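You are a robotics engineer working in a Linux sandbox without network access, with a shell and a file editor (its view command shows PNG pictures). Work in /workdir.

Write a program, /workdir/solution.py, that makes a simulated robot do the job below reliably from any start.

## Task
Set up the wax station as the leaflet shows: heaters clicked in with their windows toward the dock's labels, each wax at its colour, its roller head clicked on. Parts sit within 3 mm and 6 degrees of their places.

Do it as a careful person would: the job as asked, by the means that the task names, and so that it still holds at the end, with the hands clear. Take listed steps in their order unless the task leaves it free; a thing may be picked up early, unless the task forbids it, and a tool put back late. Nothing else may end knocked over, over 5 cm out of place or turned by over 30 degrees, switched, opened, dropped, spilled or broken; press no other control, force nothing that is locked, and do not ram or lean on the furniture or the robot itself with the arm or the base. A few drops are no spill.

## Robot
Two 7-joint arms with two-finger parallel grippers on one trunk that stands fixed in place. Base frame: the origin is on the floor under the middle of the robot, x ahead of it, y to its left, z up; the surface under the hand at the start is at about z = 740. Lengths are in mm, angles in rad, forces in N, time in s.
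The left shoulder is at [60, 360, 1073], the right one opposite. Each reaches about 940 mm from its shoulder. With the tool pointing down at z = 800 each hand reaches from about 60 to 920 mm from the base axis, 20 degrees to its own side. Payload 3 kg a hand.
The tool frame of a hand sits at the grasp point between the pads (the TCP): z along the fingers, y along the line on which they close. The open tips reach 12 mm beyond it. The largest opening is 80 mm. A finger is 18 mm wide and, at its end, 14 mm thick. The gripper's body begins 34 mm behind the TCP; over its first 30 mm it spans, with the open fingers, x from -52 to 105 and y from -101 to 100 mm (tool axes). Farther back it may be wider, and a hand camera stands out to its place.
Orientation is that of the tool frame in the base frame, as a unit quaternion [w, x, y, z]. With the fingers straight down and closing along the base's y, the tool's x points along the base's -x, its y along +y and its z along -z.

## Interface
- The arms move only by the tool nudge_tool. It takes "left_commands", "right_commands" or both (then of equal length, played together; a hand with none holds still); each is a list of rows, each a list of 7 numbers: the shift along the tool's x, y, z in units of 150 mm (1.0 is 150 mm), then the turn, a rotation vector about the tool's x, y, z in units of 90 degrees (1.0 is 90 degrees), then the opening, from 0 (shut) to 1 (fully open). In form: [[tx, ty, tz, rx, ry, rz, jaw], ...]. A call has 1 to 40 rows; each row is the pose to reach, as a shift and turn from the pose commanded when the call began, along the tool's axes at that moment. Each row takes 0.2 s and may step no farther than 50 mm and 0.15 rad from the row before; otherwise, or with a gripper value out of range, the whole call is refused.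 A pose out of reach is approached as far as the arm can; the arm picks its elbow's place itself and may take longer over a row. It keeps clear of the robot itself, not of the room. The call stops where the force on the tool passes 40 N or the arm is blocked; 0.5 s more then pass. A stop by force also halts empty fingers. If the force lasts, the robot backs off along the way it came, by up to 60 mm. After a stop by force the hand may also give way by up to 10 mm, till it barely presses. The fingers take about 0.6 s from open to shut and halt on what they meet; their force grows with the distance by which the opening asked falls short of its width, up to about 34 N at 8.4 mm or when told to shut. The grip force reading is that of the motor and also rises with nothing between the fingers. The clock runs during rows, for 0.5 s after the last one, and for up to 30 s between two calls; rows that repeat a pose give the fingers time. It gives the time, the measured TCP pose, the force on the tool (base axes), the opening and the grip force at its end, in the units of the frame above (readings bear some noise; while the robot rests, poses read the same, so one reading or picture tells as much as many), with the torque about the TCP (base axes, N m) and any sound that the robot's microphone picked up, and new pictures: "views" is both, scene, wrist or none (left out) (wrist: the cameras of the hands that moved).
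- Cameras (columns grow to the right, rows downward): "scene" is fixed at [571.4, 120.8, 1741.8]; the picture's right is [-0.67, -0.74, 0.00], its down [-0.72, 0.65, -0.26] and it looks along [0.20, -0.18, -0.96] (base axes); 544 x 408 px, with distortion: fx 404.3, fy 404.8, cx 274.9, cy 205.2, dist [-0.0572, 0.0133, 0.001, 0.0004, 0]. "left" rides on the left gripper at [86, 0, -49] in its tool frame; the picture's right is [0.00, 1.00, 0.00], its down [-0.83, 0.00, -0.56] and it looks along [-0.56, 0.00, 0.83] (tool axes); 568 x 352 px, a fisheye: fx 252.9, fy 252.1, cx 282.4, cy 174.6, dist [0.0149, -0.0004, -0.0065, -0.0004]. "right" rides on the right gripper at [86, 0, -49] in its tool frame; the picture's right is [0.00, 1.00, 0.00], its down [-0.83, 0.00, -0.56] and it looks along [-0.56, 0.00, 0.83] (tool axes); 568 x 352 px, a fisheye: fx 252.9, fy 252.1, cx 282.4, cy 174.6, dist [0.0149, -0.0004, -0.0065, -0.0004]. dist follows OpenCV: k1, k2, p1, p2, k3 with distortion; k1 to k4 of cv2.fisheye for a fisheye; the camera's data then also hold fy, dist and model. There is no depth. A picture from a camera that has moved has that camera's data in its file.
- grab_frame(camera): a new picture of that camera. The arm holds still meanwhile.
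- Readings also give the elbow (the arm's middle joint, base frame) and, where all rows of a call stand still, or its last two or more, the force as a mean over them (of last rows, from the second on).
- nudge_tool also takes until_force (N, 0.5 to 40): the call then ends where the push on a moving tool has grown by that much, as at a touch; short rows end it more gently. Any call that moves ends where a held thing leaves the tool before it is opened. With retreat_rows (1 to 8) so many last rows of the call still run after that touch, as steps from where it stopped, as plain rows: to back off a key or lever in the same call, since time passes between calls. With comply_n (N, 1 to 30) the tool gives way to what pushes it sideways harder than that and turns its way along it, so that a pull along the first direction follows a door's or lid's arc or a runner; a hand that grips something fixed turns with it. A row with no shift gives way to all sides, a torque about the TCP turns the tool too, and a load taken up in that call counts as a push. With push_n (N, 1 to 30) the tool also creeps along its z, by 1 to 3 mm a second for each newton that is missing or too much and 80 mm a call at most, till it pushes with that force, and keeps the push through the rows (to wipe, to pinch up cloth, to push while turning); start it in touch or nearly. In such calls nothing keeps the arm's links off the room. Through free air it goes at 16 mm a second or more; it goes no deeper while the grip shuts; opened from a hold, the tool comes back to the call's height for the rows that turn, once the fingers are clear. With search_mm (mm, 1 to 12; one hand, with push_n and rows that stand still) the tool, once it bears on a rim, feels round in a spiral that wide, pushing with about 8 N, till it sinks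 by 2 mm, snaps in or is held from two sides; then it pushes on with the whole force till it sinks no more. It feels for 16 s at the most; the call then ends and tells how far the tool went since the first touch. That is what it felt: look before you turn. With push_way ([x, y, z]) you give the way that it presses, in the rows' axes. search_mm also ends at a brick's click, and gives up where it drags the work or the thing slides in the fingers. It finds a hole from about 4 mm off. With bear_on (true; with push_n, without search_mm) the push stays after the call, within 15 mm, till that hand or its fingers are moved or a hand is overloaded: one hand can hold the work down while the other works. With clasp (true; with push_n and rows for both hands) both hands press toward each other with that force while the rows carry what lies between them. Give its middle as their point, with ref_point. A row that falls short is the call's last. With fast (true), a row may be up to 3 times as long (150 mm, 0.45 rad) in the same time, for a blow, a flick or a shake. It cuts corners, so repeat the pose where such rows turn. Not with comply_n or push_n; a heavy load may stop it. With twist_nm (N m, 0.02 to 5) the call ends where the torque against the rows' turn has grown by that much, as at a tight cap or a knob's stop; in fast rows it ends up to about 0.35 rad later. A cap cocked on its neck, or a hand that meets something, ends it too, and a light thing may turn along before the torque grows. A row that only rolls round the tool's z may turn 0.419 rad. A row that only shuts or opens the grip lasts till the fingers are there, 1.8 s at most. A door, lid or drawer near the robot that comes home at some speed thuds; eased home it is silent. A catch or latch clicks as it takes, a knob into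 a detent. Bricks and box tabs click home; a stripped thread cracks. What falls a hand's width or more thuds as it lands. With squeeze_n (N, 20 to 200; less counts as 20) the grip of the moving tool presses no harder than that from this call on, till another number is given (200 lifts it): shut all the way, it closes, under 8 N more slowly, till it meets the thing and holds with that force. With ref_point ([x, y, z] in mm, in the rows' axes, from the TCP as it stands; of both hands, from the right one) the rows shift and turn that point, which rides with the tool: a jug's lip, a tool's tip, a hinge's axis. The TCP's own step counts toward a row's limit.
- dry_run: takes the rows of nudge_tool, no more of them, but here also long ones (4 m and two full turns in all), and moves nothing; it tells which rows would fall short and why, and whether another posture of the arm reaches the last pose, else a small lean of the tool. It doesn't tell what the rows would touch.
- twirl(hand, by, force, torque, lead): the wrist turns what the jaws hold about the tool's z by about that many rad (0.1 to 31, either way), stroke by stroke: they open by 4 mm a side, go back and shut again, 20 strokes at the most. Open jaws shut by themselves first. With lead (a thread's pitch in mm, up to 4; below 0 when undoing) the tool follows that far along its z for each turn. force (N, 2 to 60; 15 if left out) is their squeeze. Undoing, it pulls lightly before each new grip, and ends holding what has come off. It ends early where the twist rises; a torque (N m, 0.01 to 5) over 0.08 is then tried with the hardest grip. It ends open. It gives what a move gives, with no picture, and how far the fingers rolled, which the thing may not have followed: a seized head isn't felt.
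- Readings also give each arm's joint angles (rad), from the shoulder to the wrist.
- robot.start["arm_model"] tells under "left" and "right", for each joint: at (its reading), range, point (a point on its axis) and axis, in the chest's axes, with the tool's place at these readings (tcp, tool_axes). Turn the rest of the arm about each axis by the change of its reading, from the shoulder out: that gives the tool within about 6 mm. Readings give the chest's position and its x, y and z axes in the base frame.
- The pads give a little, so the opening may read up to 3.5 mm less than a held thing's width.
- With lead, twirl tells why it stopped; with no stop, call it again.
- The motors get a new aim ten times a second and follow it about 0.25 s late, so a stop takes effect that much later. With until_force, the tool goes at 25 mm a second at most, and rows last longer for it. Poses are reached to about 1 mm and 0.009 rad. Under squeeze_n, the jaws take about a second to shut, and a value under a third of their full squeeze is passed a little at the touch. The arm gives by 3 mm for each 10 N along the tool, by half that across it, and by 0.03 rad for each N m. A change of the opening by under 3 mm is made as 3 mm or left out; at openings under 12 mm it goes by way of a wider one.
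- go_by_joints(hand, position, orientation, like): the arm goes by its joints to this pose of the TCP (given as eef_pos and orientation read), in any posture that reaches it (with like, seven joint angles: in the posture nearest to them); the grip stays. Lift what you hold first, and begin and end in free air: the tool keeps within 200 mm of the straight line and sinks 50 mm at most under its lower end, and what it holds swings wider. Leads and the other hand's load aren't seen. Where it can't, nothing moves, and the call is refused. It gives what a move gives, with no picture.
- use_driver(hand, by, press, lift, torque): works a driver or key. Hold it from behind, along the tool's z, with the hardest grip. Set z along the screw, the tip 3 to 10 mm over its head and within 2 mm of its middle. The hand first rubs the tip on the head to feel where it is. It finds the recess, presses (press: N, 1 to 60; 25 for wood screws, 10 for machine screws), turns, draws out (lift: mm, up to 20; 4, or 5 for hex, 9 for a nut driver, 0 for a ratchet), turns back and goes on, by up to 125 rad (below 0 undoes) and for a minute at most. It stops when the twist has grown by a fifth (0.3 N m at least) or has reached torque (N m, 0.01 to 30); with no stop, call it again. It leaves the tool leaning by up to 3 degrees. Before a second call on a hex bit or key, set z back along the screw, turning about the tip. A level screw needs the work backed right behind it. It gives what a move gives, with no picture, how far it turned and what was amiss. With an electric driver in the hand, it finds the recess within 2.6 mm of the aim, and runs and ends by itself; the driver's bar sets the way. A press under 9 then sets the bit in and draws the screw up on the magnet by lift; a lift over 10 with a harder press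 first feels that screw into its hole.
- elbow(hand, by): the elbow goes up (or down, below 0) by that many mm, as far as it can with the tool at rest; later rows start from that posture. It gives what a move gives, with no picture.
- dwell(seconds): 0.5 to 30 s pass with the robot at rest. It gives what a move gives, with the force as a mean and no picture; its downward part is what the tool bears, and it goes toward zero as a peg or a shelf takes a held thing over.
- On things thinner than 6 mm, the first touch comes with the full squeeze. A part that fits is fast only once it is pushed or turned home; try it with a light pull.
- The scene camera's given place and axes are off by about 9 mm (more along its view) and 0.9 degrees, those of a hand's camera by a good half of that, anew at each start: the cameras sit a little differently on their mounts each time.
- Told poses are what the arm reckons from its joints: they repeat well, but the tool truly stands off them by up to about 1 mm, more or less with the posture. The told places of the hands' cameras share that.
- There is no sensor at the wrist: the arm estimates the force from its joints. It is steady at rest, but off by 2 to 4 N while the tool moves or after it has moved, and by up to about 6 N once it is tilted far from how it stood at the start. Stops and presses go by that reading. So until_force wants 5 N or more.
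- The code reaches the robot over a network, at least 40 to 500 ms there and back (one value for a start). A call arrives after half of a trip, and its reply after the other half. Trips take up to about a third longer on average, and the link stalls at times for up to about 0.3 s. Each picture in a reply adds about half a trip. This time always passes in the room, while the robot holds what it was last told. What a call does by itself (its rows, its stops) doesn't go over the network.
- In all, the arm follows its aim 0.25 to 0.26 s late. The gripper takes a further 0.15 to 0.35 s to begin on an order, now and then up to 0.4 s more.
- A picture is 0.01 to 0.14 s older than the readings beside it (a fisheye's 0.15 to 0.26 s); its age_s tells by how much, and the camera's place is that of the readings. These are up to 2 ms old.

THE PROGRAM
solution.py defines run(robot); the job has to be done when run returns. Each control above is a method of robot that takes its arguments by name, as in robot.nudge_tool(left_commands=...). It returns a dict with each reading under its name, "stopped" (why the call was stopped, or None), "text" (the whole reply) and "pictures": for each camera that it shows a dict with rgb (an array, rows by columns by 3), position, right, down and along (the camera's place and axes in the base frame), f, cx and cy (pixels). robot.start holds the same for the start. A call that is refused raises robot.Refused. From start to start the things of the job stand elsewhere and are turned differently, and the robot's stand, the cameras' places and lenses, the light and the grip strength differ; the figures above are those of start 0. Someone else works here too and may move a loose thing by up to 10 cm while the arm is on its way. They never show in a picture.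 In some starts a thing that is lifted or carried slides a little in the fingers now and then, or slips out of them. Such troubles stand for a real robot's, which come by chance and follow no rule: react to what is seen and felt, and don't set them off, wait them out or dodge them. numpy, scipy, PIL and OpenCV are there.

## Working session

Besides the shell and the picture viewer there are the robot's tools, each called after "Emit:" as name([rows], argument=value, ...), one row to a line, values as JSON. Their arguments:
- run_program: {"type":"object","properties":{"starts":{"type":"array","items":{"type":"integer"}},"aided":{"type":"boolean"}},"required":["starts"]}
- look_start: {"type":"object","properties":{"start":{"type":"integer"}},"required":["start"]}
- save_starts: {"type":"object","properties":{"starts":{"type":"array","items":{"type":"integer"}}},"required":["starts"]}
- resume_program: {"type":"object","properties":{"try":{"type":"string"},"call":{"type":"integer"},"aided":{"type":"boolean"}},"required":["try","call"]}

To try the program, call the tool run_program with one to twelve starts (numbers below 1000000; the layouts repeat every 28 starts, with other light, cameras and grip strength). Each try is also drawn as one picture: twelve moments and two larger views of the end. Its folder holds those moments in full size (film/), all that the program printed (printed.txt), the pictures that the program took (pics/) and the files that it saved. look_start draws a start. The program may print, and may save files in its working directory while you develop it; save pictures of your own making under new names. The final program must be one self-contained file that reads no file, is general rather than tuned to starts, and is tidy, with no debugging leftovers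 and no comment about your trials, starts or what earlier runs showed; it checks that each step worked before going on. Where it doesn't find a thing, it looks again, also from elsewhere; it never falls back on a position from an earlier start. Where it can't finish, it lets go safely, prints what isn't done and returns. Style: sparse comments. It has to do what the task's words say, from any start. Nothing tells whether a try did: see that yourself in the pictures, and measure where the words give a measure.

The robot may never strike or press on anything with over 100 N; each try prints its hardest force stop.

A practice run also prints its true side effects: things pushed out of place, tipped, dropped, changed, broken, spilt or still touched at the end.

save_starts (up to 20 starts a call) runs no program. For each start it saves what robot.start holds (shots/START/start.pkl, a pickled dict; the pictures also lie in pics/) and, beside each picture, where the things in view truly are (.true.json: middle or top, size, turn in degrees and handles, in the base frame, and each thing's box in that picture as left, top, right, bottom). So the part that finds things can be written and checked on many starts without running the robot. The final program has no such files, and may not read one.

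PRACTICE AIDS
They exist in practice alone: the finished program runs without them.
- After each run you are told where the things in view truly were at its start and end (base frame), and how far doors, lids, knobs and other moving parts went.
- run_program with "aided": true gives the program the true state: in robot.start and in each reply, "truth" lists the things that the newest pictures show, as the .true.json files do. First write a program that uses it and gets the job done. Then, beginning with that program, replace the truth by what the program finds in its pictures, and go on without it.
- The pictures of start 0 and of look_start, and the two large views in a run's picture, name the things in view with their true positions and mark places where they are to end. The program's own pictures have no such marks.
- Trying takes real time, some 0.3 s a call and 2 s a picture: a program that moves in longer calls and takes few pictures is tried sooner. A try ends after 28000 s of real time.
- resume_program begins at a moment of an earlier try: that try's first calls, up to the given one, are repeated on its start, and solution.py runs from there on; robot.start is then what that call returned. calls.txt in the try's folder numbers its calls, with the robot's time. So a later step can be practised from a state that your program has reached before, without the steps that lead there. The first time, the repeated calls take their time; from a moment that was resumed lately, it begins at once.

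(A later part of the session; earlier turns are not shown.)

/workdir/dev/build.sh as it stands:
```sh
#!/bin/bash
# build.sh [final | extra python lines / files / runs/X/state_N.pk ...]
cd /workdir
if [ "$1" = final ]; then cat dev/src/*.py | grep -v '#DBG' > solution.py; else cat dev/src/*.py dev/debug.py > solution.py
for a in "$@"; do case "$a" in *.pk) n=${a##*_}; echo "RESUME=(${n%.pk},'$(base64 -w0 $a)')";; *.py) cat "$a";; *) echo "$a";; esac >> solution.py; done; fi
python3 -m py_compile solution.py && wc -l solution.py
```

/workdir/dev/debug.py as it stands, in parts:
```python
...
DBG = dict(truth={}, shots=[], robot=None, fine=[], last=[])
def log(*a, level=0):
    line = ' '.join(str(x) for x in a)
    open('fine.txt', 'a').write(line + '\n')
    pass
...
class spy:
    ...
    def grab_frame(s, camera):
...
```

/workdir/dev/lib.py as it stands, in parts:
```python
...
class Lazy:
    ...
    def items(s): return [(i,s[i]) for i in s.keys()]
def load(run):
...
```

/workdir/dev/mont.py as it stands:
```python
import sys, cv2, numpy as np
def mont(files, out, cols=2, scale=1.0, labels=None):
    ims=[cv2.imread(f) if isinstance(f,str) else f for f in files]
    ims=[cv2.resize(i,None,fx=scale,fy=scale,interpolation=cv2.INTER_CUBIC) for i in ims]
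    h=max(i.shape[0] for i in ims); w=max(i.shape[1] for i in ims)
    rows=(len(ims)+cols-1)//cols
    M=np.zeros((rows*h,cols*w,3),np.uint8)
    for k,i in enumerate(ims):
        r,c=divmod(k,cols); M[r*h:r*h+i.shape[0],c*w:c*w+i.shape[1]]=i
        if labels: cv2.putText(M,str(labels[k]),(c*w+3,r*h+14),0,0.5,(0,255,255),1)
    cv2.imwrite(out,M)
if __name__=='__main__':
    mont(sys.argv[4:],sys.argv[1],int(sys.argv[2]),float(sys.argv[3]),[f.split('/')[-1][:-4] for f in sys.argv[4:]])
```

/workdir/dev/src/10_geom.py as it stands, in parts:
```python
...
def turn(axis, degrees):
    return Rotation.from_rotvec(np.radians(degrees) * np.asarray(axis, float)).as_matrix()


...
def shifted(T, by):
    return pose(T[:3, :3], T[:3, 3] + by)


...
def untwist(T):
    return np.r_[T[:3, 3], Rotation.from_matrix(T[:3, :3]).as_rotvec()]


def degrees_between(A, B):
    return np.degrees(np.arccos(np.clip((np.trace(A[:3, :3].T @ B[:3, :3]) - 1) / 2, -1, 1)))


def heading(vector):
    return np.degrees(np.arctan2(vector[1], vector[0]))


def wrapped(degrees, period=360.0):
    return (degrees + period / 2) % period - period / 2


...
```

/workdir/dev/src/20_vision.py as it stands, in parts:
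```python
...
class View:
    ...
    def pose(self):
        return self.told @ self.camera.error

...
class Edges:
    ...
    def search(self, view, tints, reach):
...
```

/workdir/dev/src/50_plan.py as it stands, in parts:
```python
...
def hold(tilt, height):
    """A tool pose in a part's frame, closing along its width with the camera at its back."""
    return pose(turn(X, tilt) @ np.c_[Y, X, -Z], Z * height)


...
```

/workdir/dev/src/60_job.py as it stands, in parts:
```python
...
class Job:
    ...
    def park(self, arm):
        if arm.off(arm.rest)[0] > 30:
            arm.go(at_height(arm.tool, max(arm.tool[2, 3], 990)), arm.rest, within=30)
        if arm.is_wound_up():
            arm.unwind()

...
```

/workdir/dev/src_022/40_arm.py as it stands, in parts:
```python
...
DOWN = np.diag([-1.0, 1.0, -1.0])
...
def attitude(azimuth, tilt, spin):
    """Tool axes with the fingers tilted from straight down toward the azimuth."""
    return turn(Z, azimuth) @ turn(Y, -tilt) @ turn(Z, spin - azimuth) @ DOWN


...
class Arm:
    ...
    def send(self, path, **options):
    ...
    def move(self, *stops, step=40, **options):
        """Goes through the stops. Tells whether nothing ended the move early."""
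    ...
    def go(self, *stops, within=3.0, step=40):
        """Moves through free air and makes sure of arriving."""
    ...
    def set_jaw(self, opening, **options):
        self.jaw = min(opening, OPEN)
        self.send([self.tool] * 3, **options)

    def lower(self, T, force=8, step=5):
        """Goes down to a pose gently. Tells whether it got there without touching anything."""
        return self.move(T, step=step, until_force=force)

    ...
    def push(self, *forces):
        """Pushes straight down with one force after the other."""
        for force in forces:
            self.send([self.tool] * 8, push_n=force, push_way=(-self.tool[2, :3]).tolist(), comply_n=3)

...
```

```bash
cd /workdir; f(){ sed 's/ q \[[^]]*\]//' | sed "s/'push_way[^]]*\]//" | cut -c1-${1:-200}; }; awk '/===== cover green/{p=1} p' runs/027_start383/fine.txt | sed -n 3,32p | f 190
```

```text
plan cover right c0.6 az   7 t  5v L635 -> az   0 t  5v L636 h41 to [685.   25.5 748.2] up skew 0
    l 13 {} jaw 61 -> [ 619.5  459.4 1051.1] off [-0.5 -0.6  1.1] 0.5 F [-0.5  2.6  1.7] op 60.7 652.0  
    r 17 {} jaw 68 -> [734.2 -69.  941.6] off [-0.4 -0.3 -2. ] 0.6 F [0.3 1.9 1.6] op 67.8 656.6  
    [shot 68 call 379]
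  before grip cover 0.78 shown 1.00 moved [1.1 0.4 0. ] at [736.4 -68.2 772.2] yaw 98 tilt 0
    r 5 {'until_force': 12} jaw 68 -> [735.  -67.2 823.3] off [-0.6  1.1  0.1] 0.6 F [-0.2  2.   3.4] op 67.8 662.2  
    [shot 69 call 381]
  before grip cover 0.73 shown 1.00 moved [-0.5 -1.   0. ] at [735.9 -69.2 772.2] yaw 97 tilt 0
    r 1 {} jaw 68 -> [735.9 -68.4 823.5] off [0.7 0.9 0.3] 0.2 F [-0.8  1.   1.9] op 67.8 663.3  
    r 7 {'until_force': 8} jaw 68 -> [734.6 -70.1 788.6] off [-0.6 -0.8 -0.6] 0.4 F [-2.5  1.5  3.3] op 67.8 665.3  
    r 3 {'squeeze_n': 20} jaw 0 -> [735.  -70.1 789.3] off [0.4 0.  0.7] 0.2 F [-0.9 -0.2  3.4] op 56.3 667.1  
    r 4 {} jaw 0 -> [734.6 -70.1 813.3] off [-0.4  0.  -1. ] 0.2 F [ 0.4  3.4 -2.2] op 56.3 668.5  
    r 8 {} jaw 0 -> [683.9  25.6 823.2] off [-0.4  0.1 -0. ] 0.3 F [-0.2  1.   0.7] op 56.3 670.7  
    r 1 {'until_force': 12} jaw 0 -> [684.5  25.6 810. ] off [ 0.2  0.1 -0.2] 0.2 F [ 0.  -0.6  1.8] op 56.3 671.8  
    [shot 70 call 388]
  in hand cover 0.22 0.65 SLID change [ 0.5 -6.9 -1.1] [-6.9 -0.4  0. ] at [690.   26.4 792.5] yaw 90 tilt 7
    r 1 {} jaw 0 -> [682.7  25.3 812.5] off [0.2 0.  0.6] 0.3 F [-0.8  0.9 -0.4] op 56.3 673.1  
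    r 6 {'until_force': 6} jaw 0 -> [682.5  25.5 788.4] off [0.  0.2 5.5] 0.3 F [-0.6 -0.8  1.9] op 56.3 674.9 stopped in row 6 (right hand): the force on the tool passed its limit at 40 N (
    r 3 {} jaw 68 -> [682.5  25.6 788.4] off [0.  0.1 0. ] 0.0 F [ 0.3 -0.6  1.2] op 68.2 676.5  
    r 2 {} jaw 68 -> [682.1  25.4 817.5] off [-0.4 -0.2 -0.9] 0.0 F [ 0.4  2.6 -0.1] op 68.2 677.6  
  CHECKPOINT 393
plan cover right c0.0 az   0 t 40^ L571 -> az   0 t 40^ L677 h47 SEAT
    r 24 {} jaw 68 -> [684.2  25.3 963.2] off [-0.3 -0.2  0.7] 0.3 F [-0.5  0.5  2.4] op 68.2 684.2  
    r 5 {} jaw 68 -> [685.6  25.7 962.8] off [0.6 0.2 0.3] 0.3 F [1.1 1.9 2.6] op 68.2 685.8  
    [shot 71 call 397]
  before grip cover 0.02 shown 1.00 moved [2.8 0.7 0. ] at [687.8  26.2 772.2] yaw -89 tilt 0
SETBACK things aren't where they were
    r 3 {} jaw 68 -> [685.6  25.8 962.9] off [0.  0.1 0.1] 0.0 F [1.4 2.8 2.3] op 68.2 687.3  
    r 3 {} jaw 68 -> [ 686.1   25.4 1003.1] off [ 0.5 -0.4  0.2] 0.0 F [-1.7  2.6  2.7] op 68.2 688.5  
  CHECKPOINT 400
```

```bash
cd /workdir; grep -n "passed its limit" runs/027_start383/fine.txt runs/027_start395/fine.txt | sed 's/.*stopped in/stopped in/' | cut -c1-330; grep -n "thud\|heard" runs/027_start383/fine.txt runs/027_start395/fine.txt | sed 's/ q \[[^]]*\]//' | cut -c1-160; cat > /tmp/v.py <<'EOF'
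exec(open('/workdir/dev/lib.py').read())
ims=[]
for r,L in (('027_start383',(69,70,71)),('027_start395',(131,132,133))):
    S,cams,V,TR=load(r)
    ims.append(np.hstack([S[i]['pic']['rgb'][...,::-1] for i in L]))
cv2.imwrite('/tmp/a.png',np.vstack(ims))
EOF
python3 /tmp/v.py
```

```text
stopped in row 6 (right hand): the force on the tool passed its limit at 40 N (the readings are from after the stop); the commanded pose is now the measured one 
stopped in row 1 (right hand): the force on the tool passed its limit at 62 N (the readings are from after the stop); the commanded pose is now the measured one 
runs/027_start383/fine.txt:594:    l 6 {} jaw 61 -> [ 644.3   78.8 1017.7] off [-1.1 -0.1 -0.5] 0.4 F [0.4 2.5 1.2] op 60.7 756.1  thud
runs/027_start395/fine.txt:232:    l 3 {} jaw 12 -> [ 643.7 -223.5  964.7] off [-0.1 -0.1  0.1] 0.1 F [-0.1 -1.   1.5] op 12.0 343.0  thud
runs/027_start395/fine.txt:707:    r 13 {} jaw 43 -> [ 619.  -459.4 1052.9] off [-1.   0.6  2.9] 0.3 F [-0.6  1.6 -1.3] op 43.0 1067.7  thud, thud, thud
```

View /tmp/a.png

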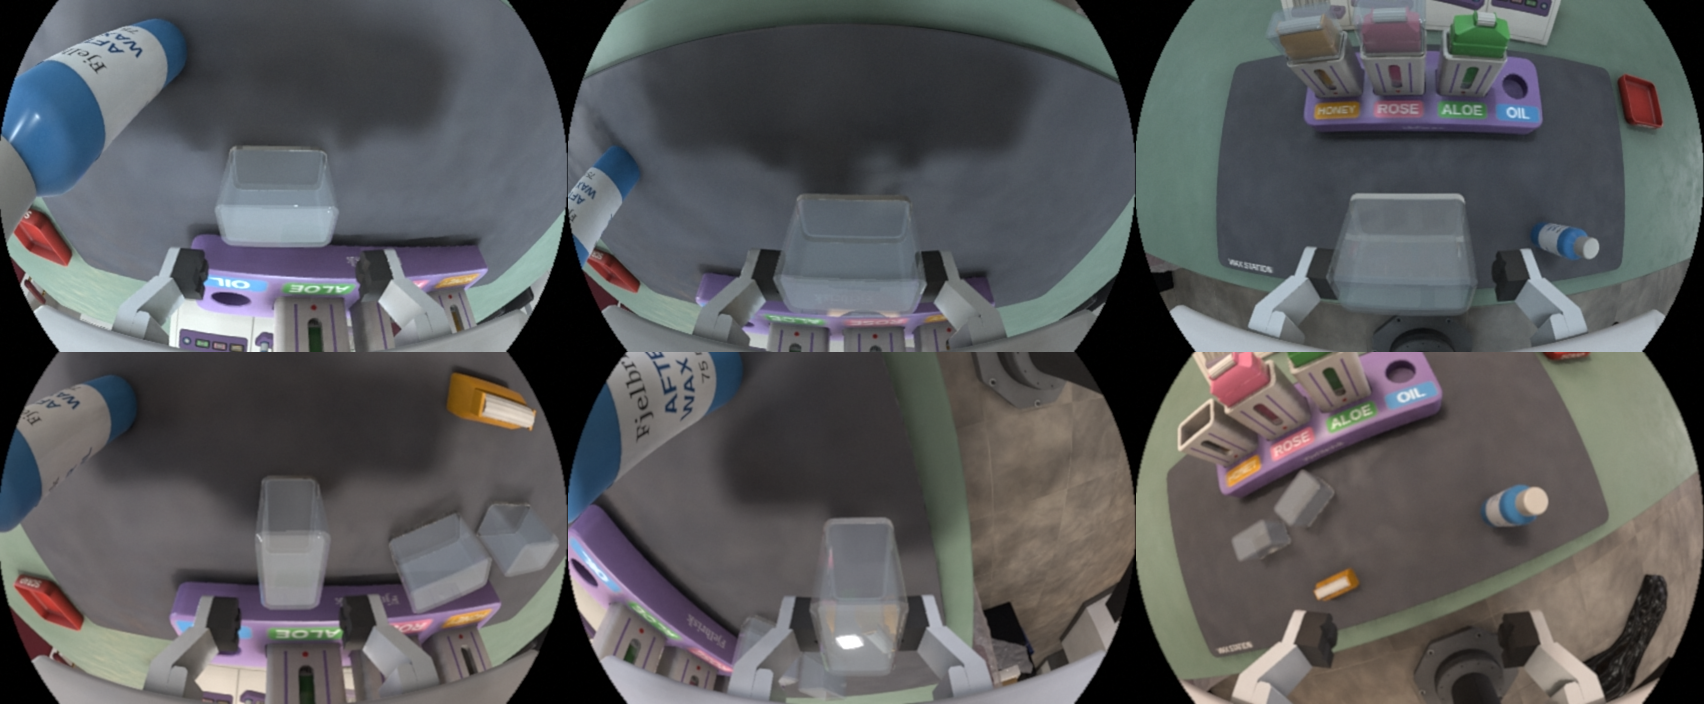

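```bash
cd /workdir
python3 - <<'EOF'
import glob,re
for f in sorted(glob.glob('/workdir/runs/02[0-7]*/fine.txt')):
    L=open(f).read().split('\n')
    for i,l in enumerate(L):
        if l.startswith('plan cover') and 'SEAT' not in l:
            nxt=[]
            for m in L[i+1:]:
                if m.startswith('plan') : break
                nxt.append(m)
            if not any('squeeze_n' in m for m in nxt): continue
            op=[re.search(r'op ([\d.]+)',m).group(1) for m in nxt if 'squeeze_n' in m]
            ih=[m.split('in hand cover')[1].split(' at ')[0] for m in nxt if 'in hand cover' in m]
            print(f.split('/')[3][:13],re.sub(r' L\d+| az *-?\d+','',l[11:]).split(' to ')[0],op,'LIMIT' if any('its limit' in m for m in nxt) else '',ih[:1])
EOF
cat dev/drops.py | head -30
```

```text
020_start282 right c0.5 t  5^ -> t  5^ h38 ['55.9']  [' 0.86 1 change [ 0.3 -0.2 -1.1] [ 0.1  2.  -0. ]']
021_start311 right c1.1 t  5^ -> t  5^ h38 ['30.7']  ['  [105.  91.  91.  91.  91.  67.  88.  89.] change [-0.3 -0.2 -0.2] [0.2 0.  0.1]']
021_start311 left c4.0 t 35v -> t 35v h38 ['30.7']  ['  [57. 43. 22. 50. 24. 16. 47. 33.] change [ 1.7 -0.4  0.7] [-0.1 -0.  -0.1]']
021_start315 right c0.2 t  5^ -> t  5^ h38 ['55.8']  ['  [99. 87. 87. 87. 87. 69. 86. 71.] change [-0.1 -0.5  1.2] [-0. -0. -0.]']
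021_start315 right c0.8 t  5^ -> t  5^ h38 ['31.0']  ['  [106.  92.  92.  91.  91.  67.  91.  91.] change [ 1.4 -0.2  1.1] [-0.  -0.   0.1]']
021_start329 right c0.6 t  5^ -> t  5^ h38 ['55.8']  []
022_start0 left c10.2 t  5v -> t 45^ h21 ['61.4']  []
022_start0 left c18.9 t  5v -> t  5^ h33 ['58.6']  [' 0.04 0.14 0.16 UNSEEN']
022_start0 right c15.7 t  5^ -> t  5v h33 ['56.7']  [' 0.16 0.30 0.32 SLID UNSEEN']
022_start0 right c2.9 t  5v -> t  5v h41 ['30.7']  [' 0.85 0.86 change [-0.1 -0.3  0.4] [-0.2  0.   0.1]']
022_start0 right c6.0 t 26v -> t 65^ h36 ['55.8']  [' 0.37 0.78 SLID change [ 0.  -3.2  3.5] [-2.7 -0.1 -0.1]']
022_start0 left c10.1 t  4v -> t  5v h31 ['55.8']  [' 0.90 0.92 change [0.6 1.2 1.3] [-0.   0.2 -0.2]']
022_start0 right c1.7 t 45^ -> t 45v h38 ['55.8']  [' 0.50 0.69 SLID change [-0.4 -2.7 -2.3] [ 6.3  0.1 -0.2]']
022_start0 right c12.8 t 45v -> t 45^ h9 ['31.0']  [' 0.73 0.92 SLID change [ 2.7  0.  -0.8] [-0.6 -4.6 -0.1]']
022_start0 right c4.4 t 45^ -> t 45v h38 ['30.7']  [' 0.54 0.50 change [ 0.4 -0.3 -0.7] [ 0. -0.  0.]']
022_start1 right c1.6 t  5v -> t  5v h41 ['55.8']  [' 0.91 0.91 change [ 0.4 -0.3  0.7] [-0. -0.  0.]']
022_start21 right c0.6 t  5^ -> t  5^ h41 ['55.6']  []
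022_start21 left c11.0 t  5v -> t  5v h14 ['55.6']  [' 0.85 0.87 change [-0.3 -1.1  3.3] [ 0.   0.  -0.1]']
022_start21 left c2.0 t 45^ -> t 45v h38 ['55.6']  [' 0.41 0.65 SLID change [ 0.   2.2 -3.5] [ 3.7 -0.1 -0. ]']
022_start4 left c2.3 t  5^ -> t  5^ h41 ['55.9']  [' 0.89 0.90 change [-0.   0.5  0.7] [0. 0. 0.]']
022_start7 left c1.5 t  5v -> t  5v h41 ['55.8']  []
022_start7 right c0.2 t  5v -> t  5v h41 ['30.8']  [' 0.76 0.78 change [-0.7 -0.1  2. ] [-0.   0.  -0.1]']
022_start7 right c0.7 t  5v -> t  5v h41 ['30.8']  [' 0.76 0.80 change [ 0.1 -0.3  1.8] [-0.2  0.  -0. ]']
023_start340 right c1.1 t  5v -> t  5v h41 ['55.7']  [' 0.85 0.85 change [0.3 1.5 0.3] [ 0.  0. -0.]']
023_start343 left c0.3 t  5v -> t  5v h41 ['55.8']  [' 0.84 0.86 change [0.2 0.1 1.6] [ 0.  -0.1 -0.1]']
023_start343 right c0.5 t  5v -> t  5v h41 ['30.7']  [' 0.66 0.68 change [-0.7 -0.   0.7] [-0.1  0.   0.1]']
023_start347 right c0.5 t  5v -> t  5v h41 ['55.8']  [' 0.85 0.86 change [0.  0.2 1.3] [0.  0.1 0.1]']
023_start351 left c0.3 t  5v -> t  5v h41 ['30.7']  [' 0.78 0.83 change [0.1 0.1 0.6] [ 0.1  0.  -0. ]']
023_start357 right c0.7 t  5v -> t  5v h41 ['55.8']  [' 0.69 0.70 change [ 0.2 -0.9  1.1] [-0.   0.1  0. ]']
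023_start360 right c0.3 t  5v -> t  5v h41 ['30.8']  [' 0.93 0.94 change [-0.2  0.   1. ] [-0.1  0.   0. ]']
023_start362 right c0.5 t  5v -> t  5v h41 ['30.8']  [' 0.82 0.85 change [-0.   0.4  1.3] [-0.   0.  -0.1]']
024_start15 left c4.4 t  5^ -> t  5^ h41 ['55.9']  []
024_start15 left c3.5 t  5v -> t  5v h41 ['55.9']  [' 0.50 0.50 change [0.5 0.3 0.2] [ 0.  -0.1 -0. ]']
024_start15 right c6.4 t 45^ -> t 45^ h21 ['55.9']  [' 0.81 0.87 change [-0.2 -0.3  1.9] [ 0.  -0.   0.1]']
025_start0 right c28.8 t 43^ -> t 35v h24 ['48.0']  [' 0.69 0.70 change [-0.8 -0.1  0.6] [-0.  -0.1 -0. ]']
025_start0 right c10.8 t 25v -> t 65^ h36 ['31.0']  [' 0.85 0.90 change [-0.1  0.4 -0.2] [-0.1  0.   0. ]']
025_start0 left c10.9 t  3v -> t  5v h33 ['55.8']  [' 0.94 0.95 change [ 0.2  0.1 -0.7] [ 0.  -0.  -0.1]']
025_start0 right c1.6 t 45^ -> t 45v h38 ['56.4']  [' 0.20 0.26 0.29 UNSEEN']
025_start0 right c13.7 t 52^ -> t 35v h27 ['56.1']  [' 0.55 0.59 change [-0.3  0.6  0.6] [-0.   0.2 -0. ]']
025_start0 right c9.8 t  6^ -> t  5^ h33 ['55.8']  [' 0.61 0.66 change [ 0.6 -0.4 -0.7] [-0.  -0.   0.1]']
025_start0 right c1.1 t 45^ -> t 45v h38 ['55.8']  [' 0.30 0.30 0.53 SLID change [-0.  -1.9  2.5] [ 5.8 -0.2  0. ]']
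025_start15 left c0.3 t  5v -> t  5v h41 ['30.7']  []
025_start21 right c0.6 t  5v -> t  5v h41 ['55.6']  [' 0.79 0.88 change [-0.4 -2.7 -1.1] [-0.  0. -0.]']
025_start26 right c4.0 t  5v -> t  5v h41 ['30.9']  []
025_start4 right c1.5 t  5v -> t  5v h41 ['55.9']  []
025_start7 left c0.1 t  5v -> t  5v h41 ['30.9']  [' 0.73 0.74 change [-0.8  0.1  1.9] [0.1 0.  0. ]']
025_start7 right c0.5 t  5v -> t  5v h41 ['30.8']  [' 0.82 0.85 change [ 0.5 -0.2  0.7] [-0.   0.   0.1]']
026_start365 left c1.7 t  5v -> t  5v h41 ['55.8']  [' 0.77 0.78 change [0.5 0.4 0.8] [ 0.  -0.1  0.1]']
026_start366 right c0.6 t  5v -> t  5v h41 ['55.9']  [' 0.75 0.75 change [0.8 0.7 1.8] [-0.  -0.1  0.1]']
026_start369 right c0.8 t  5v -> t  5v h41 ['30.8']  [' 0.60 0.61 change [ 1.5 -0.1  0.8] [ 0.  -0.   0.1]']
026_start369 left c1.6 t 43^ -> t 45v h38 ['56.2']  [' 0.41 0.38 0.60 SLID change [0.6 1.5 0.6] [10.4 -0.4  0. ]']
026_start369 right c11.4 t 10v -> t  5v h14 ['55.8']  [' 0.79 0.80 change [-0.3  0.6  1.1] [0.  0.1 0. ]']
026_start369 left c1.3 t 45^ -> t 45v h38 ['55.8']  [' 0.22 0.55 SLID change [-0.3 -5.7  2.6] [-0.2 -0.3 -0.1]']
026_start370 right c4.5 t  5v -> t  5v h41 ['31.0']  [' 0.95 0.95 change [-0.3  0.2 -0.9] [-0.1  0.  -0. ]']
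026_start372 right c3.1 t  5^ -> t  5^ h41 ['55.8']  [' 0.76 0.83 change [-0.1 -2.9 -1.8] [-0.   0.2  0.2]']
026_start372 left c0.4 t  5v -> t  5v h41 ['30.8']  [' 0.81 0.84 change [0.3 0.6 1.9] [ 0.2  0.  -0.2]']
026_start373 right c0.8 t  5v -> t  5v h41 ['55.6']  [' 0.82 0.82 change [0.5 3.  1.7] [ 0.  -0.1  0. ]']
026_start373 left c4.4 t  5v -> t  5v h41 ['30.8']  [' 0.82 0.85 change [0.5 0.8 1.1] [ 0.2  0.  -0.1]']
026_start373 left c0.2 t  5v -> t  5v h41 ['30.8']  [' 0.78 0.79 change [-2.1  0.5  0.3] [ 0.1  0.  -0. ]']
026_start374 right c0.7 t  5v -> t  5v h41 ['55.8']  [' 0.54 0.54 change [ 0.3 -0.6 -1. ] [-0.  -0.2 -0.1]']
026_start376 left c2.4 t 25v -> t 25v h40 ['30.8']  [' 0.35 0.55 SLID change [ 4.3  0.4 -0.4] [ 0.1 -0.8 -0.2]']
026_start378 right c0.5 t  5v -> t  5v h41 ['55.8']  [' 0.64 0.68 change [0.7 1.2 1.6] [ 0.  -0.3 -0.1]']
026_start380 right c0.6 t  5v -> t  5v h41 ['56.1']  [' 0.55 0.66 change [0.2 1.  1.4] [0. 0. 0.]']
027_start381 left c0.4 t  5v -> t  5v h41 ['30.8']  [' 0.84 0.87 change [ 0.1 -0.   1.5] [-0.  0. -0.]']
027_start382 right c0.5 t  5v -> t  5v h41 ['56.0']  [' 0.67 0.72 change [-0.3  1.2  0.9] [0.  0.3 0.1]']
027_start383 right c0.6 t  5v -> t  5v h41 ['56.3'] LIMIT [' 0.22 0.65 SLID change [ 0.5 -6.9 -1.1] [-6.9 -0.4  0. ]']
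027_start384 right c0.6 t  5v -> t  5v h41 ['55.9']  [' 0.83 0.83 change [ 0.5  1.1 -0.2] [-0.   0.1  0.1]']
027_start386 right c0.6 t  5v -> t  5v h41 ['55.9']  [' 0.89 0.91 change [0.2 0.3 0.2] [0. 0. 0.]']
027_start387 left c2.6 t 35v -> t 35v h39 ['55.8']  [' 0.52 0.70 SLID change [-0.4 -0.5 -1.7] [8.  0.  0.1]']
027_start387 right c0.8 t  5^ -> t  5^ h41 ['55.8']  [' 0.93 0.94 change [0.4 0.8 0.7] [ 0.  -0.2 -0.1]']
027_start389 right c0.7 t  5v -> t  5v h41 ['55.7']  [' 0.44 0.52 0.55 UNSEEN']
027_start391 left c3.7 t  5^ -> t  5^ h41 ['55.8']  []
027_start391 left c3.3 t 35^ -> t 35^ h39 ['30.7']  []
027_start391 left c2.0 t 46^ -> t 45v h38 ['55.8']  [' 0.29 0.30 0.33 UNSEEN']
027_start395 right c1.2 t  5v -> t  5v h41 ['31.0'] LIMIT [' 0.70 0.71 change [3.4 0.  0.5] [-0.1 -0.  -0. ]']
027_start395 left c4.1 t  5v -> t  5v h41 ['30.7']  [' 0.67 0.69 change [-0.1 -0.1  1.1] [-0. -0.  0.]']
027_start395 left c11.9 t 27^ -> t 25^ h28 ['55.9']  [' 0.95 0.95 change [-0.1  0.2  0.1] [-0. -0.  0.]']
027_start395 left c3.0 t 45^ -> t 45v h38 ['55.9']  [' 0.36 0.41 0.40 UNSEEN']
027_start403 right c0.8 t  5v -> t  5v h41 ['56.2']  [' 0.76 0.77 change [-0.3 -0.5  1. ] [-0.   0.2  0.1]']

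_send = Arm.send; _dropped = set(); _rng = np.random.default_rng(); DROP = 0.45
def _dropping(self, path, **o):
    if self.load and not o and len(path) >= 6 and id(self.load) not in _dropped:
        _dropped.add(id(self.load))
        if _rng.random() < DROP:
            k = _rng.integers(2, len(path) - 1); rows = self.rows(path[:k + 2])
            for r in rows[k - 1:]: r[6] = float(min(1, (self.opening + 8) / 80))
            self.take(self.robot.nudge_tool(**{self.name + '_commands': rows}, views='none'))
            part, self.load = self.load, None
            part.pose, part.found = self.tool @ self.held, False
            log('  DROPPED', part.name, k, len(path), (path[k] @ self.held)[:3, 3])
            raise Slip('the %s slipped out' % part.name)
    return _send(self, path, **o)
Arm.send = _dropping
```

```bash
cd /workdir; cat > dev/x_stick.py <<'EOF'

def run(robot):
    robot = spy(robot); job = Job(robot); rng = np.random.default_rng()
    for arm in job.arms[::-1]: job.park(arm)
    arm = job.arms[1]
    arm.go(pose(DOWN, (660, 0, 1010)), within=10)
    robot.grab_frame(camera='right')
    cs = [t for t in DBG['last'] if 'cover' in t['name']]
    t = min(cs, key=lambda t: abs(t['centre'][1] - 30)); home = np.array(t['centre'])
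    def truth(near):
        robot.grab_frame(camera='right')
        L = [t for t in DBG['last'] if 'cover' in t['name']]
        return min(L, key=lambda t: np.linalg.norm(np.array(t['centre']) - near))
    def P(t): return pose(turn(Z, wrapped(t['yaw'] + 90, 180) - 90), np.array(t['centre']) - Z * 24)
    home = P(t); R0 = home[:3, :3]
    arm.go(pose(attitude(0, 5, 0), home[:3, 3] + Z * 150))
    for n in range(70):
        h = (41, 47, 41, 35)[n % 4]; narrow = n >= 35
        T = P(t)
        if narrow and n == 35: arm.go(shifted(arm.tool, Z * 60)); arm.go(pose(attitude(0, 5, -90), arm.tool[:3, 3]))
        opts = [pose(turn(Z, q)) @ pose(at=Z * (h - 9)) @ hold(s, 0) @ pose(at=-9 * Z) for q in ((90, 270) if narrow else (0, 180)) for s in (-5, 5)]
        g = min(opts, key=lambda g: degrees_between(T @ g, arm.tool) + rng.random() * 12)
        err = pose(turn(Z, rng.normal(0, 1.5)), (*rng.normal(0, 1.3, 2), 0))
        w = 30.6 if narrow else 55.8
        tool = T @ err @ g; arm.jaw = w + 12
        arm.move(shifted(tool, Z * 30), tool, step=20)
        arm.set_jaw(0, squeeze_n=20); s1, op = arm.stopped, arm.opening
        end = home @ g
        arm.move(shifted(arm.tool, Z * 25), shifted(end, Z * 22), shifted(end, Z * 8), step=10); s2 = arm.stopped
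        arm.lower(shifted(end, -Z * 8), 6); s3 = arm.stopped
        arm.set_jaw(arm.opening + 12); s4 = arm.stopped
        arm.move(shifted(arm.tool, Z * 45), step=20)
        t = truth(home[:3, 3] + Z * 35)
        sp = ' '.join('%s:%s' % (k, str(s).split('limit at ')[1][:4]) for k, s in zip('gcdo', (s1, s2, s3, s4)) if 'its limit' in str(s))
        stuck = t['centre'][2] > 780
        log('CYCLE', n, h, 'narrow' if narrow else 'wide', 'op', op, untwist(err)[:2], '%.1f' % heading(err[:3, 0]), sp, 'STUCK' * int(stuck), t['centre'], t['tilt'])
        for k in range(8 if stuck else 0):
            arm.lower(shifted(arm.tool, -Z * 55), 8)
            way = ('open', 'regrip', 'press', 'twist')[k % 4]
            if way == 'open': arm.set_jaw(80)
            if way == 'regrip': arm.set_jaw(0, squeeze_n=20); arm.set_jaw(w + 12)
            if way == 'press': arm.push(15); arm.push(3)
            if way == 'twist': arm.move(shifted(arm.tool, Z * 1) @ pose(turn(Y, 15)), step=5, until_force=15)
            arm.move(shifted(arm.tool, Z * 45), step=20)
            t = truth(home[:3, 3] + Z * 35); log('  FREE', way, t['centre'], t['tilt'])
            if t['centre'][2] < 780: break
        if abs(t['centre'][2] - 772) > 3 or np.linalg.norm(np.array(t['centre'])[:2] - home[:2, 3]) > 40: log('END'); break
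EOF
dev/build.sh dev/x_stick.py; python3 - <<'EOF'
import json,glob
for n in range(28):
    T={}
    for f in glob.glob(f'/workdir/shots/{n}/pics/*.true.json'):
        for t in json.load(open(f))['things']:
            if 'cover' in t['name']: T[tuple(t['centre'])]=t['yaw']
    k=min(T,key=lambda c:abs(c[1]-30)); d=min(((k[0]-c[0])**2+(k[1]-c[1])**2)**.5 for c in T if c!=k)
    if d>85 and abs((T[k]+90+90)%180-90)<25: print(n,k,T[k],round(d),end=' | ')
EOF
```

```text
2061 solution.py
1 (753.0, -5.0, 772.0) -106.0 133 | 5 (735.0, 80.0, 772.0) -86.0 100 | 6 (735.0, 80.0, 772.0) -86.0 100 | 10 (735.0, 30.0, 772.0) -93.0 100 | 11 (727.0, 63.0, 772.0) -85.0 115 | 12 (735.0, 30.0, 772.0) -93.0 100 | 14 (735.0, 30.0, 772.0) -93.0 100 | 16 (735.0, 30.0, 772.0) -93.0 100 | 18 (730.0, 39.0, 772.0) -92.0 100 | 19 (735.0, 30.0, 772.0) -93.0 100 | 20 (765.0, 25.0, 772.0) -70.0 100 | 21 (764.0, 33.0, 772.0) 105.0 101 | 26 (733.0, 26.0, 772.0) -93.0 100 | 
```

Emit:
run_program(starts=[10,12,14,16,19], aided=true)

```text
start 10: the program ran to its end; ended at 687 s after 497 calls; force stops 0; side effects: none; picture: runs/028_start10/film.png
truly, at the start (base frame, mm): wax heater dock middle [855.0, 20.0, 766.0], turned -90.0 degrees; honey wax cartridge middle [711.0, -291.0, 806.0], turned 178.0 degrees; clear roller cover middle [735.0, 130.0, 772.0], turned -86.0 degrees; rose wax cartridge middle [855.0, -242.0, 806.0], turned -86.0 degrees; clear roller cover middle [735.0, 30.0, 772.0], turned -93.0 degrees; aloe wax cartridge middle [675.0, -230.0, 806.0], turned -81.0 degrees; clear roller cover middle [735.0, -70.0, 772.0], turned -83.0 degrees; after wax oil bottle middle [670.0, -140.0, 804.0], turned -90.0 degrees; roll-on heater middle [675.0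, 275.0, 798.0], turned -82.0 degrees; yellow roller head middle [655.0, 60.0, 762.0], turned -85.0 degrees; roll-on heater middle [765.0, 263.0, 798.0], turned -95.0 degrees; pink roller head middle [655.0, -30.0, 762.0], turned -98.0 degrees; roll-on heater middle [855.0, 275.0, 798.0], turned -87.0 degrees; green roller head middle [655.0, 150.0, 762.0], turned -90.0 degrees; wax station board middle [770.0, 20.0, 744.0], turned -90.0 degrees
truly, at the end (base frame, mm): wax heater dock middle [855.0, 20.0, 766.0], turned -90.0 degrees; honey wax cartridge middle [711.0, -291.0, 806.0], turned 178.0 degrees; clear roller cover middle [735.0, 130.0, 772.0], turned -86.0 degrees; rose wax cartridge middle [855.0, -242.0, 806.0], turned -86.0 degrees; clear roller cover middle [735.0, 31.0, 772.0], turned -93.0 degrees; aloe wax cartridge middle [675.0, -230.0, 806.0], turned -81.0 degrees; clear roller cover middle [735.0, -70.0, 772.0], turned -83.0 degrees; after wax oil bottle middle [670.0, -140.0, 804.0], turned -90.0 degrees; roll-on heater middle [675.0, 275.0, 798.0], turned -82.0 degrees; yellow roller head middle [655.0, 60.0, 762.0], turned -85.0 degrees; roll-on heater middle [765.0, 263.0, 798.0], turned -95.0 degrees; pink roller head middle [655.0, -30.0, 762.0], turned -98.0 degrees; roll-on heater middle [855.0, 275.0, 798.0], turned -87.0 degrees; green roller head middle [655.0, 150.0, 762.0], turned -90.0 degrees; wax station board middle [770.0, 20.0, 744.0], turned -90.0 degrees; wax station leaflet middle [1082.0, -2.0, 873.0], turned -82.0 degrees

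start 12: the program ran to its end; ended at 741 s after 497 calls; force stops 0; side effects: none; picture: runs/028_start12/film.png
truly, at the start (base frame, mm): wax heater dock middle [855.0, 20.0, 766.0], turned -90.0 degrees; honey wax cartridge middle [659.0, -291.0, 806.0], turned 57.0 degrees; clear roller cover middle [735.0, 130.0, 772.0], turned -86.0 degrees; rose wax cartridge middle [855.0, -242.0, 806.0], turned -86.0 degrees; clear roller cover middle [735.0, 30.0, 772.0], turned -93.0 degrees; aloe wax cartridge middle [755.0, -287.0, 806.0], turned -11.0 degrees; clear roller cover middle [710.0, -74.0, 772.0], turned -95.0 degrees; after wax oil bottle middle [670.0, -140.0, 804.0], turned -90.0 degrees; roll-on heater middle [675.0, 275.0, 798.0], turned -82.0 degrees; yellow roller head middle [655.0, 60.0, 762.0], turned -85.0 degrees; roll-on heater middle [765.0, 263.0, 798.0], turned -95.0 degrees; pink roller head middle [655.0, -30.0, 762.0], turned -98.0 degrees; roll-on heater middle [855.0, 275.0, 798.0], turned -87.0 degrees; green roller head middle [655.0, 150.0, 762.0], turned -90.0 degrees; wax station board middle [770.0, 20.0, 744.0], turned -90.0 degrees; scrap tray middle [885.0, -375.0, 752.0], turned -90.0 degrees
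truly, at the end (base frame, mm): wax heater dock middle [855.0, 20.0, 766.0], turned -90.0 degrees; honey wax cartridge middle [659.0, -291.0, 806.0], turned 57.0 degrees; clear roller cover middle [735.0, 130.0, 772.0], turned -86.0 degrees; rose wax cartridge middle [855.0, -242.0, 806.0], turned -86.0 degrees; clear roller cover middle [736.0, 31.0, 772.0], turned -93.0 degrees; aloe wax cartridge middle [755.0, -287.0, 806.0], turned -11.0 degrees; clear roller cover middle [710.0, -74.0, 772.0], turned -95.0 degrees; after wax oil bottle middle [670.0, -140.0, 804.0], turned -90.0 degrees; roll-on heater middle [675.0, 275.0, 798.0], turned -82.0 degrees; yellow roller head middle [655.0, 60.0, 762.0], turned -85.0 degrees; roll-on heater middle [765.0, 263.0, 798.0], turned -95.0 degrees; pink roller head middle [655.0, -30.0, 762.0], turned -98.0 degrees; roll-on heater middle [855.0, 275.0, 798.0], turned -87.0 degrees; green roller head middle [655.0, 150.0, 762.0], turned -90.0 degrees; wax station board middle [770.0, 20.0, 744.0], turned -90.0 degrees; wax station leaflet middle [1117.0, 26.0, 873.0], turned -103.0 degrees

start 14: the program ran to its end; ended at 748 s after 497 calls; force stops 1, the hardest at 45 N; side effects: none; picture: runs/028_start14/film.png
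truly, at the start (base frame, mm): wax heater dock middle [855.0, 20.0, 766.0], turned -90.0 degrees; honey wax cartridge middle [772.0, -276.0, 806.0], turned -24.0 degrees; clear roller cover middle [735.0, 130.0, 772.0], turned -86.0 degrees; rose wax cartridge middle [855.0, -242.0, 806.0], turned -86.0 degrees; clear roller cover middle [735.0, 30.0, 772.0], turned -93.0 degrees; aloe wax cartridge middle [692.0, -296.0, 806.0], turned 139.0 degrees; clear roller cover middle [735.0, -70.0, 772.0], turned -83.0 degrees; after wax oil bottle middle [670.0, -140.0, 804.0], turned -90.0 degrees; roll-on heater middle [675.0, 275.0, 798.0], turned -82.0 degrees; yellow roller head middle [655.0, 60.0, 762.0], turned -85.0 degrees; roll-on heater middle [765.0, 263.0, 798.0], turned -95.0 degrees; pink roller head middle [655.0, -30.0, 762.0], turned -98.0 degrees; roll-on heater middle [855.0, 275.0, 798.0], turned -87.0 degrees; green roller head middle [655.0, 150.0, 762.0], turned -90.0 degrees; wax station board middle [770.0, 20.0, 744.0], turned -90.0 degrees
truly, at the end (base frame, mm): wax heater dock middle [855.0, 20.0, 766.0], turned -90.0 degrees; honey wax cartridge middle [772.0, -276.0, 806.0], turned -24.0 degrees; clear roller cover middle [736.0, 133.0, 772.0], turned -85.0 degrees; rose wax cartridge middle [855.0, -242.0, 806.0], turned -86.0 degrees; clear roller cover middle [735.0, 29.0, 772.0], turned -93.0 degrees; aloe wax cartridge middle [692.0, -296.0, 806.0], turned 139.0 degrees; clear roller cover middle [735.0, -70.0, 772.0], turned -83.0 degrees; after wax oil bottle middle [670.0, -140.0, 804.0], turned -90.0 degrees; roll-on heater middle [675.0, 275.0, 798.0], turned -82.0 degrees; yellow roller head middle [655.0, 60.0, 762.0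], turned -85.0 degrees; roll-on heater middle [765.0, 263.0, 798.0], turned -95.0 degrees; pink roller head middle [655.0, -30.0, 762.0], turned -98.0 degrees; roll-on heater middle [855.0, 275.0, 798.0], turned -87.0 degrees; green roller head middle [655.0, 150.0, 762.0], turned -90.0 degrees; wax station board middle [770.0, 20.0, 744.0], turned -90.0 degrees; wax station leaflet middle [1074.0, 120.0, 873.0], turned -89.0 degrees

start 16: the program ran to its end; ended at 733 s after 497 calls; force stops 0; side effects: none; picture: runs/028_start16/film.png
truly, at the start (base frame, mm): wax heater dock middle [855.0, 20.0, 766.0], turned -90.0 degrees; honey wax cartridge middle [765.0, -267.0, 806.0], turned -87.0 degrees; clear roller cover middle [735.0, 130.0, 772.0], turned -86.0 degrees; rose wax cartridge middle [855.0, -242.0, 806.0], turned -86.0 degrees; clear roller cover middle [735.0, 30.0, 772.0], turned -93.0 degrees; aloe wax cartridge middle [696.0, -233.0, 806.0], turned 115.0 degrees; clear roller cover middle [735.0, -70.0, 772.0], turned -83.0 degrees; after wax oil bottle middle [670.0, -140.0, 804.0], turned -90.0 degrees; roll-on heater middle [675.0, 275.0, 798.0], turned -82.0 degrees; yellow roller head middle [655.0, 60.0, 762.0], turned -85.0 degrees; roll-on heater middle [765.0, 263.0, 798.0], turned -95.0 degrees; pink roller head middle [655.0, -30.0, 762.0], turned -98.0 degrees; roll-on heater middle [855.0, 275.0, 798.0], turned -87.0 degrees; green roller head middle [655.0, 150.0, 762.0], turned -90.0 degrees; wax station board middle [770.0, 20.0, 744.0], turned -90.0 degrees
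truly, at the end (base frame, mm): wax heater dock middle [855.0, 20.0, 766.0], turned -90.0 degrees; honey wax cartridge middle [765.0, -267.0, 806.0], turned -87.0 degrees; clear roller cover middle [735.0, 130.0, 772.0], turned -86.0 degrees; rose wax cartridge middle [855.0, -242.0, 806.0], turned -86.0 degrees; clear roller cover middle [735.0, 30.0, 772.0], turned -93.0 degrees; aloe wax cartridge middle [696.0, -233.0, 806.0], turned 115.0 degrees; clear roller cover middle [735.0, -70.0, 772.0], turned -83.0 degrees; after wax oil bottle middle [670.0, -140.0, 804.0], turned -90.0 degrees; roll-on heater middle [675.0, 275.0, 798.0], turned -82.0 degrees; yellow roller head middle [655.0, 60.0, 762.0], turned -85.0 degrees; roll-on heater middle [765.0, 263.0, 798.0], turned -95.0 degrees; pink roller head middle [655.0, -30.0, 762.0], turned -98.0 degrees; roll-on heater middle [855.0, 275.0, 798.0], turned -87.0 degrees; green roller head middle [655.0, 150.0, 762.0], turned -90.0 degrees; wax station board middle [770.0, 20.0, 744.0], turned -90.0 degrees; wax station leaflet middle [1078.0, -26.0, 873.0], turned -94.0 degrees

start 19: the program ran to its end; ended at 688 s after 497 calls; force stops 0; side effects: none; picture: runs/028_start19/film.png
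truly, at the start (base frame, mm): wax heater dock middle [855.0, 20.0, 766.0], turned -90.0 degrees; honey wax cartridge middle [737.0, -238.0, 806.0], turned -110.0 degrees; clear roller cover middle [735.0, 130.0, 772.0], turned -86.0 degrees; rose wax cartridge middle [855.0, -242.0, 806.0], turned -86.0 degrees; clear roller cover middle [735.0, 30.0, 772.0], turned -93.0 degrees; aloe wax cartridge middle [675.0, -230.0, 806.0], turned -81.0 degrees; clear roller cover middle [735.0, -70.0, 772.0], turned -83.0 degrees; after wax oil bottle middle [670.0, -140.0, 804.0], turned -90.0 degrees; roll-on heater middle [675.0, 275.0, 798.0], turned -82.0 degrees; yellow roller head middle [655.0, 60.0, 762.0], turned -85.0 degrees; roll-on heater middle [765.0, 263.0, 798.0], turned -95.0 degrees; pink roller head middle [655.0, -30.0, 762.0], turned -98.0 degrees; roll-on heater middle [855.0, 275.0, 798.0], turned -87.0 degrees; green roller head middle [655.0, 150.0, 762.0], turned -90.0 degrees
truly, at the end (base frame, mm): wax heater dock middle [855.0, 20.0, 766.0], turned -90.0 degrees; honey wax cartridge middle [737.0, -238.0, 806.0], turned -110.0 degrees; clear roller cover middle [735.0, 130.0, 772.0], turned -86.0 degrees; rose wax cartridge middle [855.0, -242.0, 806.0], turned -86.0 degrees; clear roller cover middle [735.0, 31.0, 772.0], turned -93.0 degrees; aloe wax cartridge middle [675.0, -230.0, 806.0], turned -81.0 degrees; clear roller cover middle [735.0, -70.0, 772.0], turned -83.0 degrees; after wax oil bottle middle [670.0, -140.0, 804.0], turned -90.0 degrees; roll-on heater middle [675.0, 275.0, 798.0], turned -82.0 degrees; yellow roller head middle [655.0, 60.0, 762.0], turned -85.0 degrees; roll-on heater middle [765.0, 263.0, 798.0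], turned -95.0 degrees; pink roller head middle [655.0, -30.0, 762.0], turned -98.0 degrees; roll-on heater middle [855.0, 275.0, 798.0], turned -87.0 degrees; green roller head middle [655.0, 150.0, 762.0], turned -90.0 degrees; wax station board middle [770.0, 20.0, 744.0], turned -90.0 degrees; wax station leaflet middle [1068.0, 27.0, 873.0], turned -92.0 degrees
```

```bash
cd /workdir; grep -h "CYCLE\|FREE\|END" runs/028_*/fine.txt | grep ":\|STUCK\|FREE\|END" | cut -c1-150; grep -h CYCLE runs/028_*/fine.txt | python3 -c "
import sys,re,collections,numpy as np
D=collections.defaultdict(list)
for l in sys.stdin:
    p=l.split(); D[(p[2],p[3])].append(float(p[5]))
for k,v in sorted(D.items()): print(k,len(v),np.round(np.percentile(v,[0,10,50,90,100]),1))
"; for r in 027_start383 027_start395 028_start19; do grep -h "squeeze_n': 20}" runs/$r/fine.txt | head -1 | cut -c1-200; done; grep -B3 -A3 "its limit" runs/028_start14/fine.txt | sed 's/ q \[[^]]*\]//' | cut -c1-170
```

```text
CYCLE 0 41 wide op 25.3 [1.2 1.7] -1.8 g:45 N  [743.0, 55.0, 772.0] 0
('35', 'narrow') 45 [30.7 30.7 30.8 31.1 31.2]
('35', 'wide') 40 [55.6 55.8 55.9 56.1 56.2]
('41', 'narrow') 85 [30.7 30.7 30.8 31.1 31.5]
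('41', 'wide') 90 [25.3 55.8 55.9 56.2 56.6]
('47', 'narrow') 45 [30.3 30.3 30.4 30.6 31.4]
('47', 'wide') 45 [55.4 55.4 55.5 56.1 56.6]
    l 3 {'squeeze_n': 20} jaw 0 -> [734.9  30.8 795.4] off [-0.1 -0.1  0. ] 0.0 F [-0.1  3.  -0.1] op 55.8 q [ 0.3  0.9  0.2  1.6 -1.6  0.3 -1.4] 599.2  
    r 3 {'squeeze_n': 20} jaw 0 -> [736.6 -42.1 789. ] off [-0.5 -0.2  1.2] 0.3 F [-1.5  0.3  2.3] op 31.0 q [ 0.3  1.   0.2  1.3 -0.2  0.8  0.6] 967.3 stopped in row 1 (right hand): the force on the 
    r 3 {'squeeze_n': 20} jaw 0 -> [735.4  30.1 788.4] off [-0.1  0.  -0.1] 0.2 F [ 0.2 -0.4 -1.1] op 56.3 q [ 0.6  1.1 -0.2  1.1  0.1  0.9  0.6] 17.9  
    [shot 0 call 4]
    r 4 {} jaw 80 -> [734.6  30.8 897.6] off [-0.4  0.8 -0.4] 0.2 F [ 0.8 -0.7 -0.1] op 79.9 14.7  
    r 6 {} jaw 68 -> [737.3  29.1 807.3] off [ 1.5  0.3 18.3] 2.0 F [-13.   -9.4  28.1] op 66.8 16.7  
    r 3 {'squeeze_n': 20} jaw 0 -> [739.8  37.7 808.4] off [2.5 8.6 1.1] 1.3 F [ 0.7 -2.6  2.9] op 25.3 20.0 stopped in row 1 (right hand): the force on the tool passed i
    r 8 {} jaw 0 -> [733.3  30.9 808.7] off [-0.9  0.9 11.7] 0.2 F [-8.3 -6.4 20.1] op 0.0 22.3  
    r 6 {'until_force': 6} jaw 0 -> [733.8  31.1 809.1] off [-0.4  1.1 28.1] 0.2 F [-0.6  0.7  2.5] op 0.0 23.5 stopped in row 2 (right hand): the force on the tool chang
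    r 3 {} jaw 12 -> [733.1  30.9 809. ] off [-0.7 -0.2 -0.1] 0.0 F [ 0.5 -0.5  3.6] op 11.8 25.0  
```

```bash
cd /workdir; cat > dev/x_free.py <<'EOF'

def run(robot):
    robot = spy(robot); arm = Arm(robot, 'right'); top = arm.tool; w = arm.opening
    def truth():
        robot.grab_frame(camera='right')
        L = [t for t in DBG['last'] if 'cover' in t['name']]
        t = min(L, key=lambda t: np.linalg.norm(np.array(t['centre']) - arm.tool[:3, 3]))
        return t, np.array(t['centre']) - arm.tool[:3, 3]
    t, rel = truth(); print('start', t['centre'], t['yaw'], t['tilt'], rel, 'opening', w, 'y axis', arm.tool[:3, 1], flush=True)
    for way in WAYS:
        if t['centre'][2] < 778: break
        arm.jaw = w
        arm.lower(shifted(top, -Z * 40), 6, step=3); low = arm.tool; side = -np.sign(rel @ low[:3, 1]) * 0
        if way == 'open': arm.set_jaw(80)
        if way == 'regrip': arm.set_jaw(0, squeeze_n=20); arm.set_jaw(w)
        if way == 'press': arm.push(12); arm.push(3)
        if way == 'pressopen': arm.push(12); arm.jaw = min(80, w + 12); arm.push(12); arm.push(3)
        if way == 'deeper': arm.move(shifted(low, -Z * 10), step=2, until_force=25)
        if way == 'rock': arm.move(low @ pose(turn(Y, 12)), low @ pose(turn(Y, -12)), low, step=5, until_force=20)
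        if way == 'roll': arm.move(low @ pose(turn(X, 8)), low @ pose(turn(X, -8)), low, step=5, until_force=20)
        if way == 'spin': arm.move(low @ pose(turn(Z, 20)), low @ pose(turn(Z, -20)), low, step=5)
        if way == 'shake': arm.send([shifted(low, Z * 3 + low[:3, 1] * s) for s in (8, -8, 8, -8, 0)])
        if way == 'wait': robot.dwell(seconds=20)
        s, f = arm.stopped, arm.force
        arm.move(top, step=20)
        t, rel = truth(); print(way, 'low %.1f' % low[2, 3], 'F %.1f' % f, str(s)[:60], t['centre'], t['yaw'], t['tilt'], rel, flush=True)
EOF
dev/build.sh dev/x_free.py "WAYS='none open regrip press pressopen deeper rock roll spin shake wait'.split()"
```

```text
2041 solution.py
```

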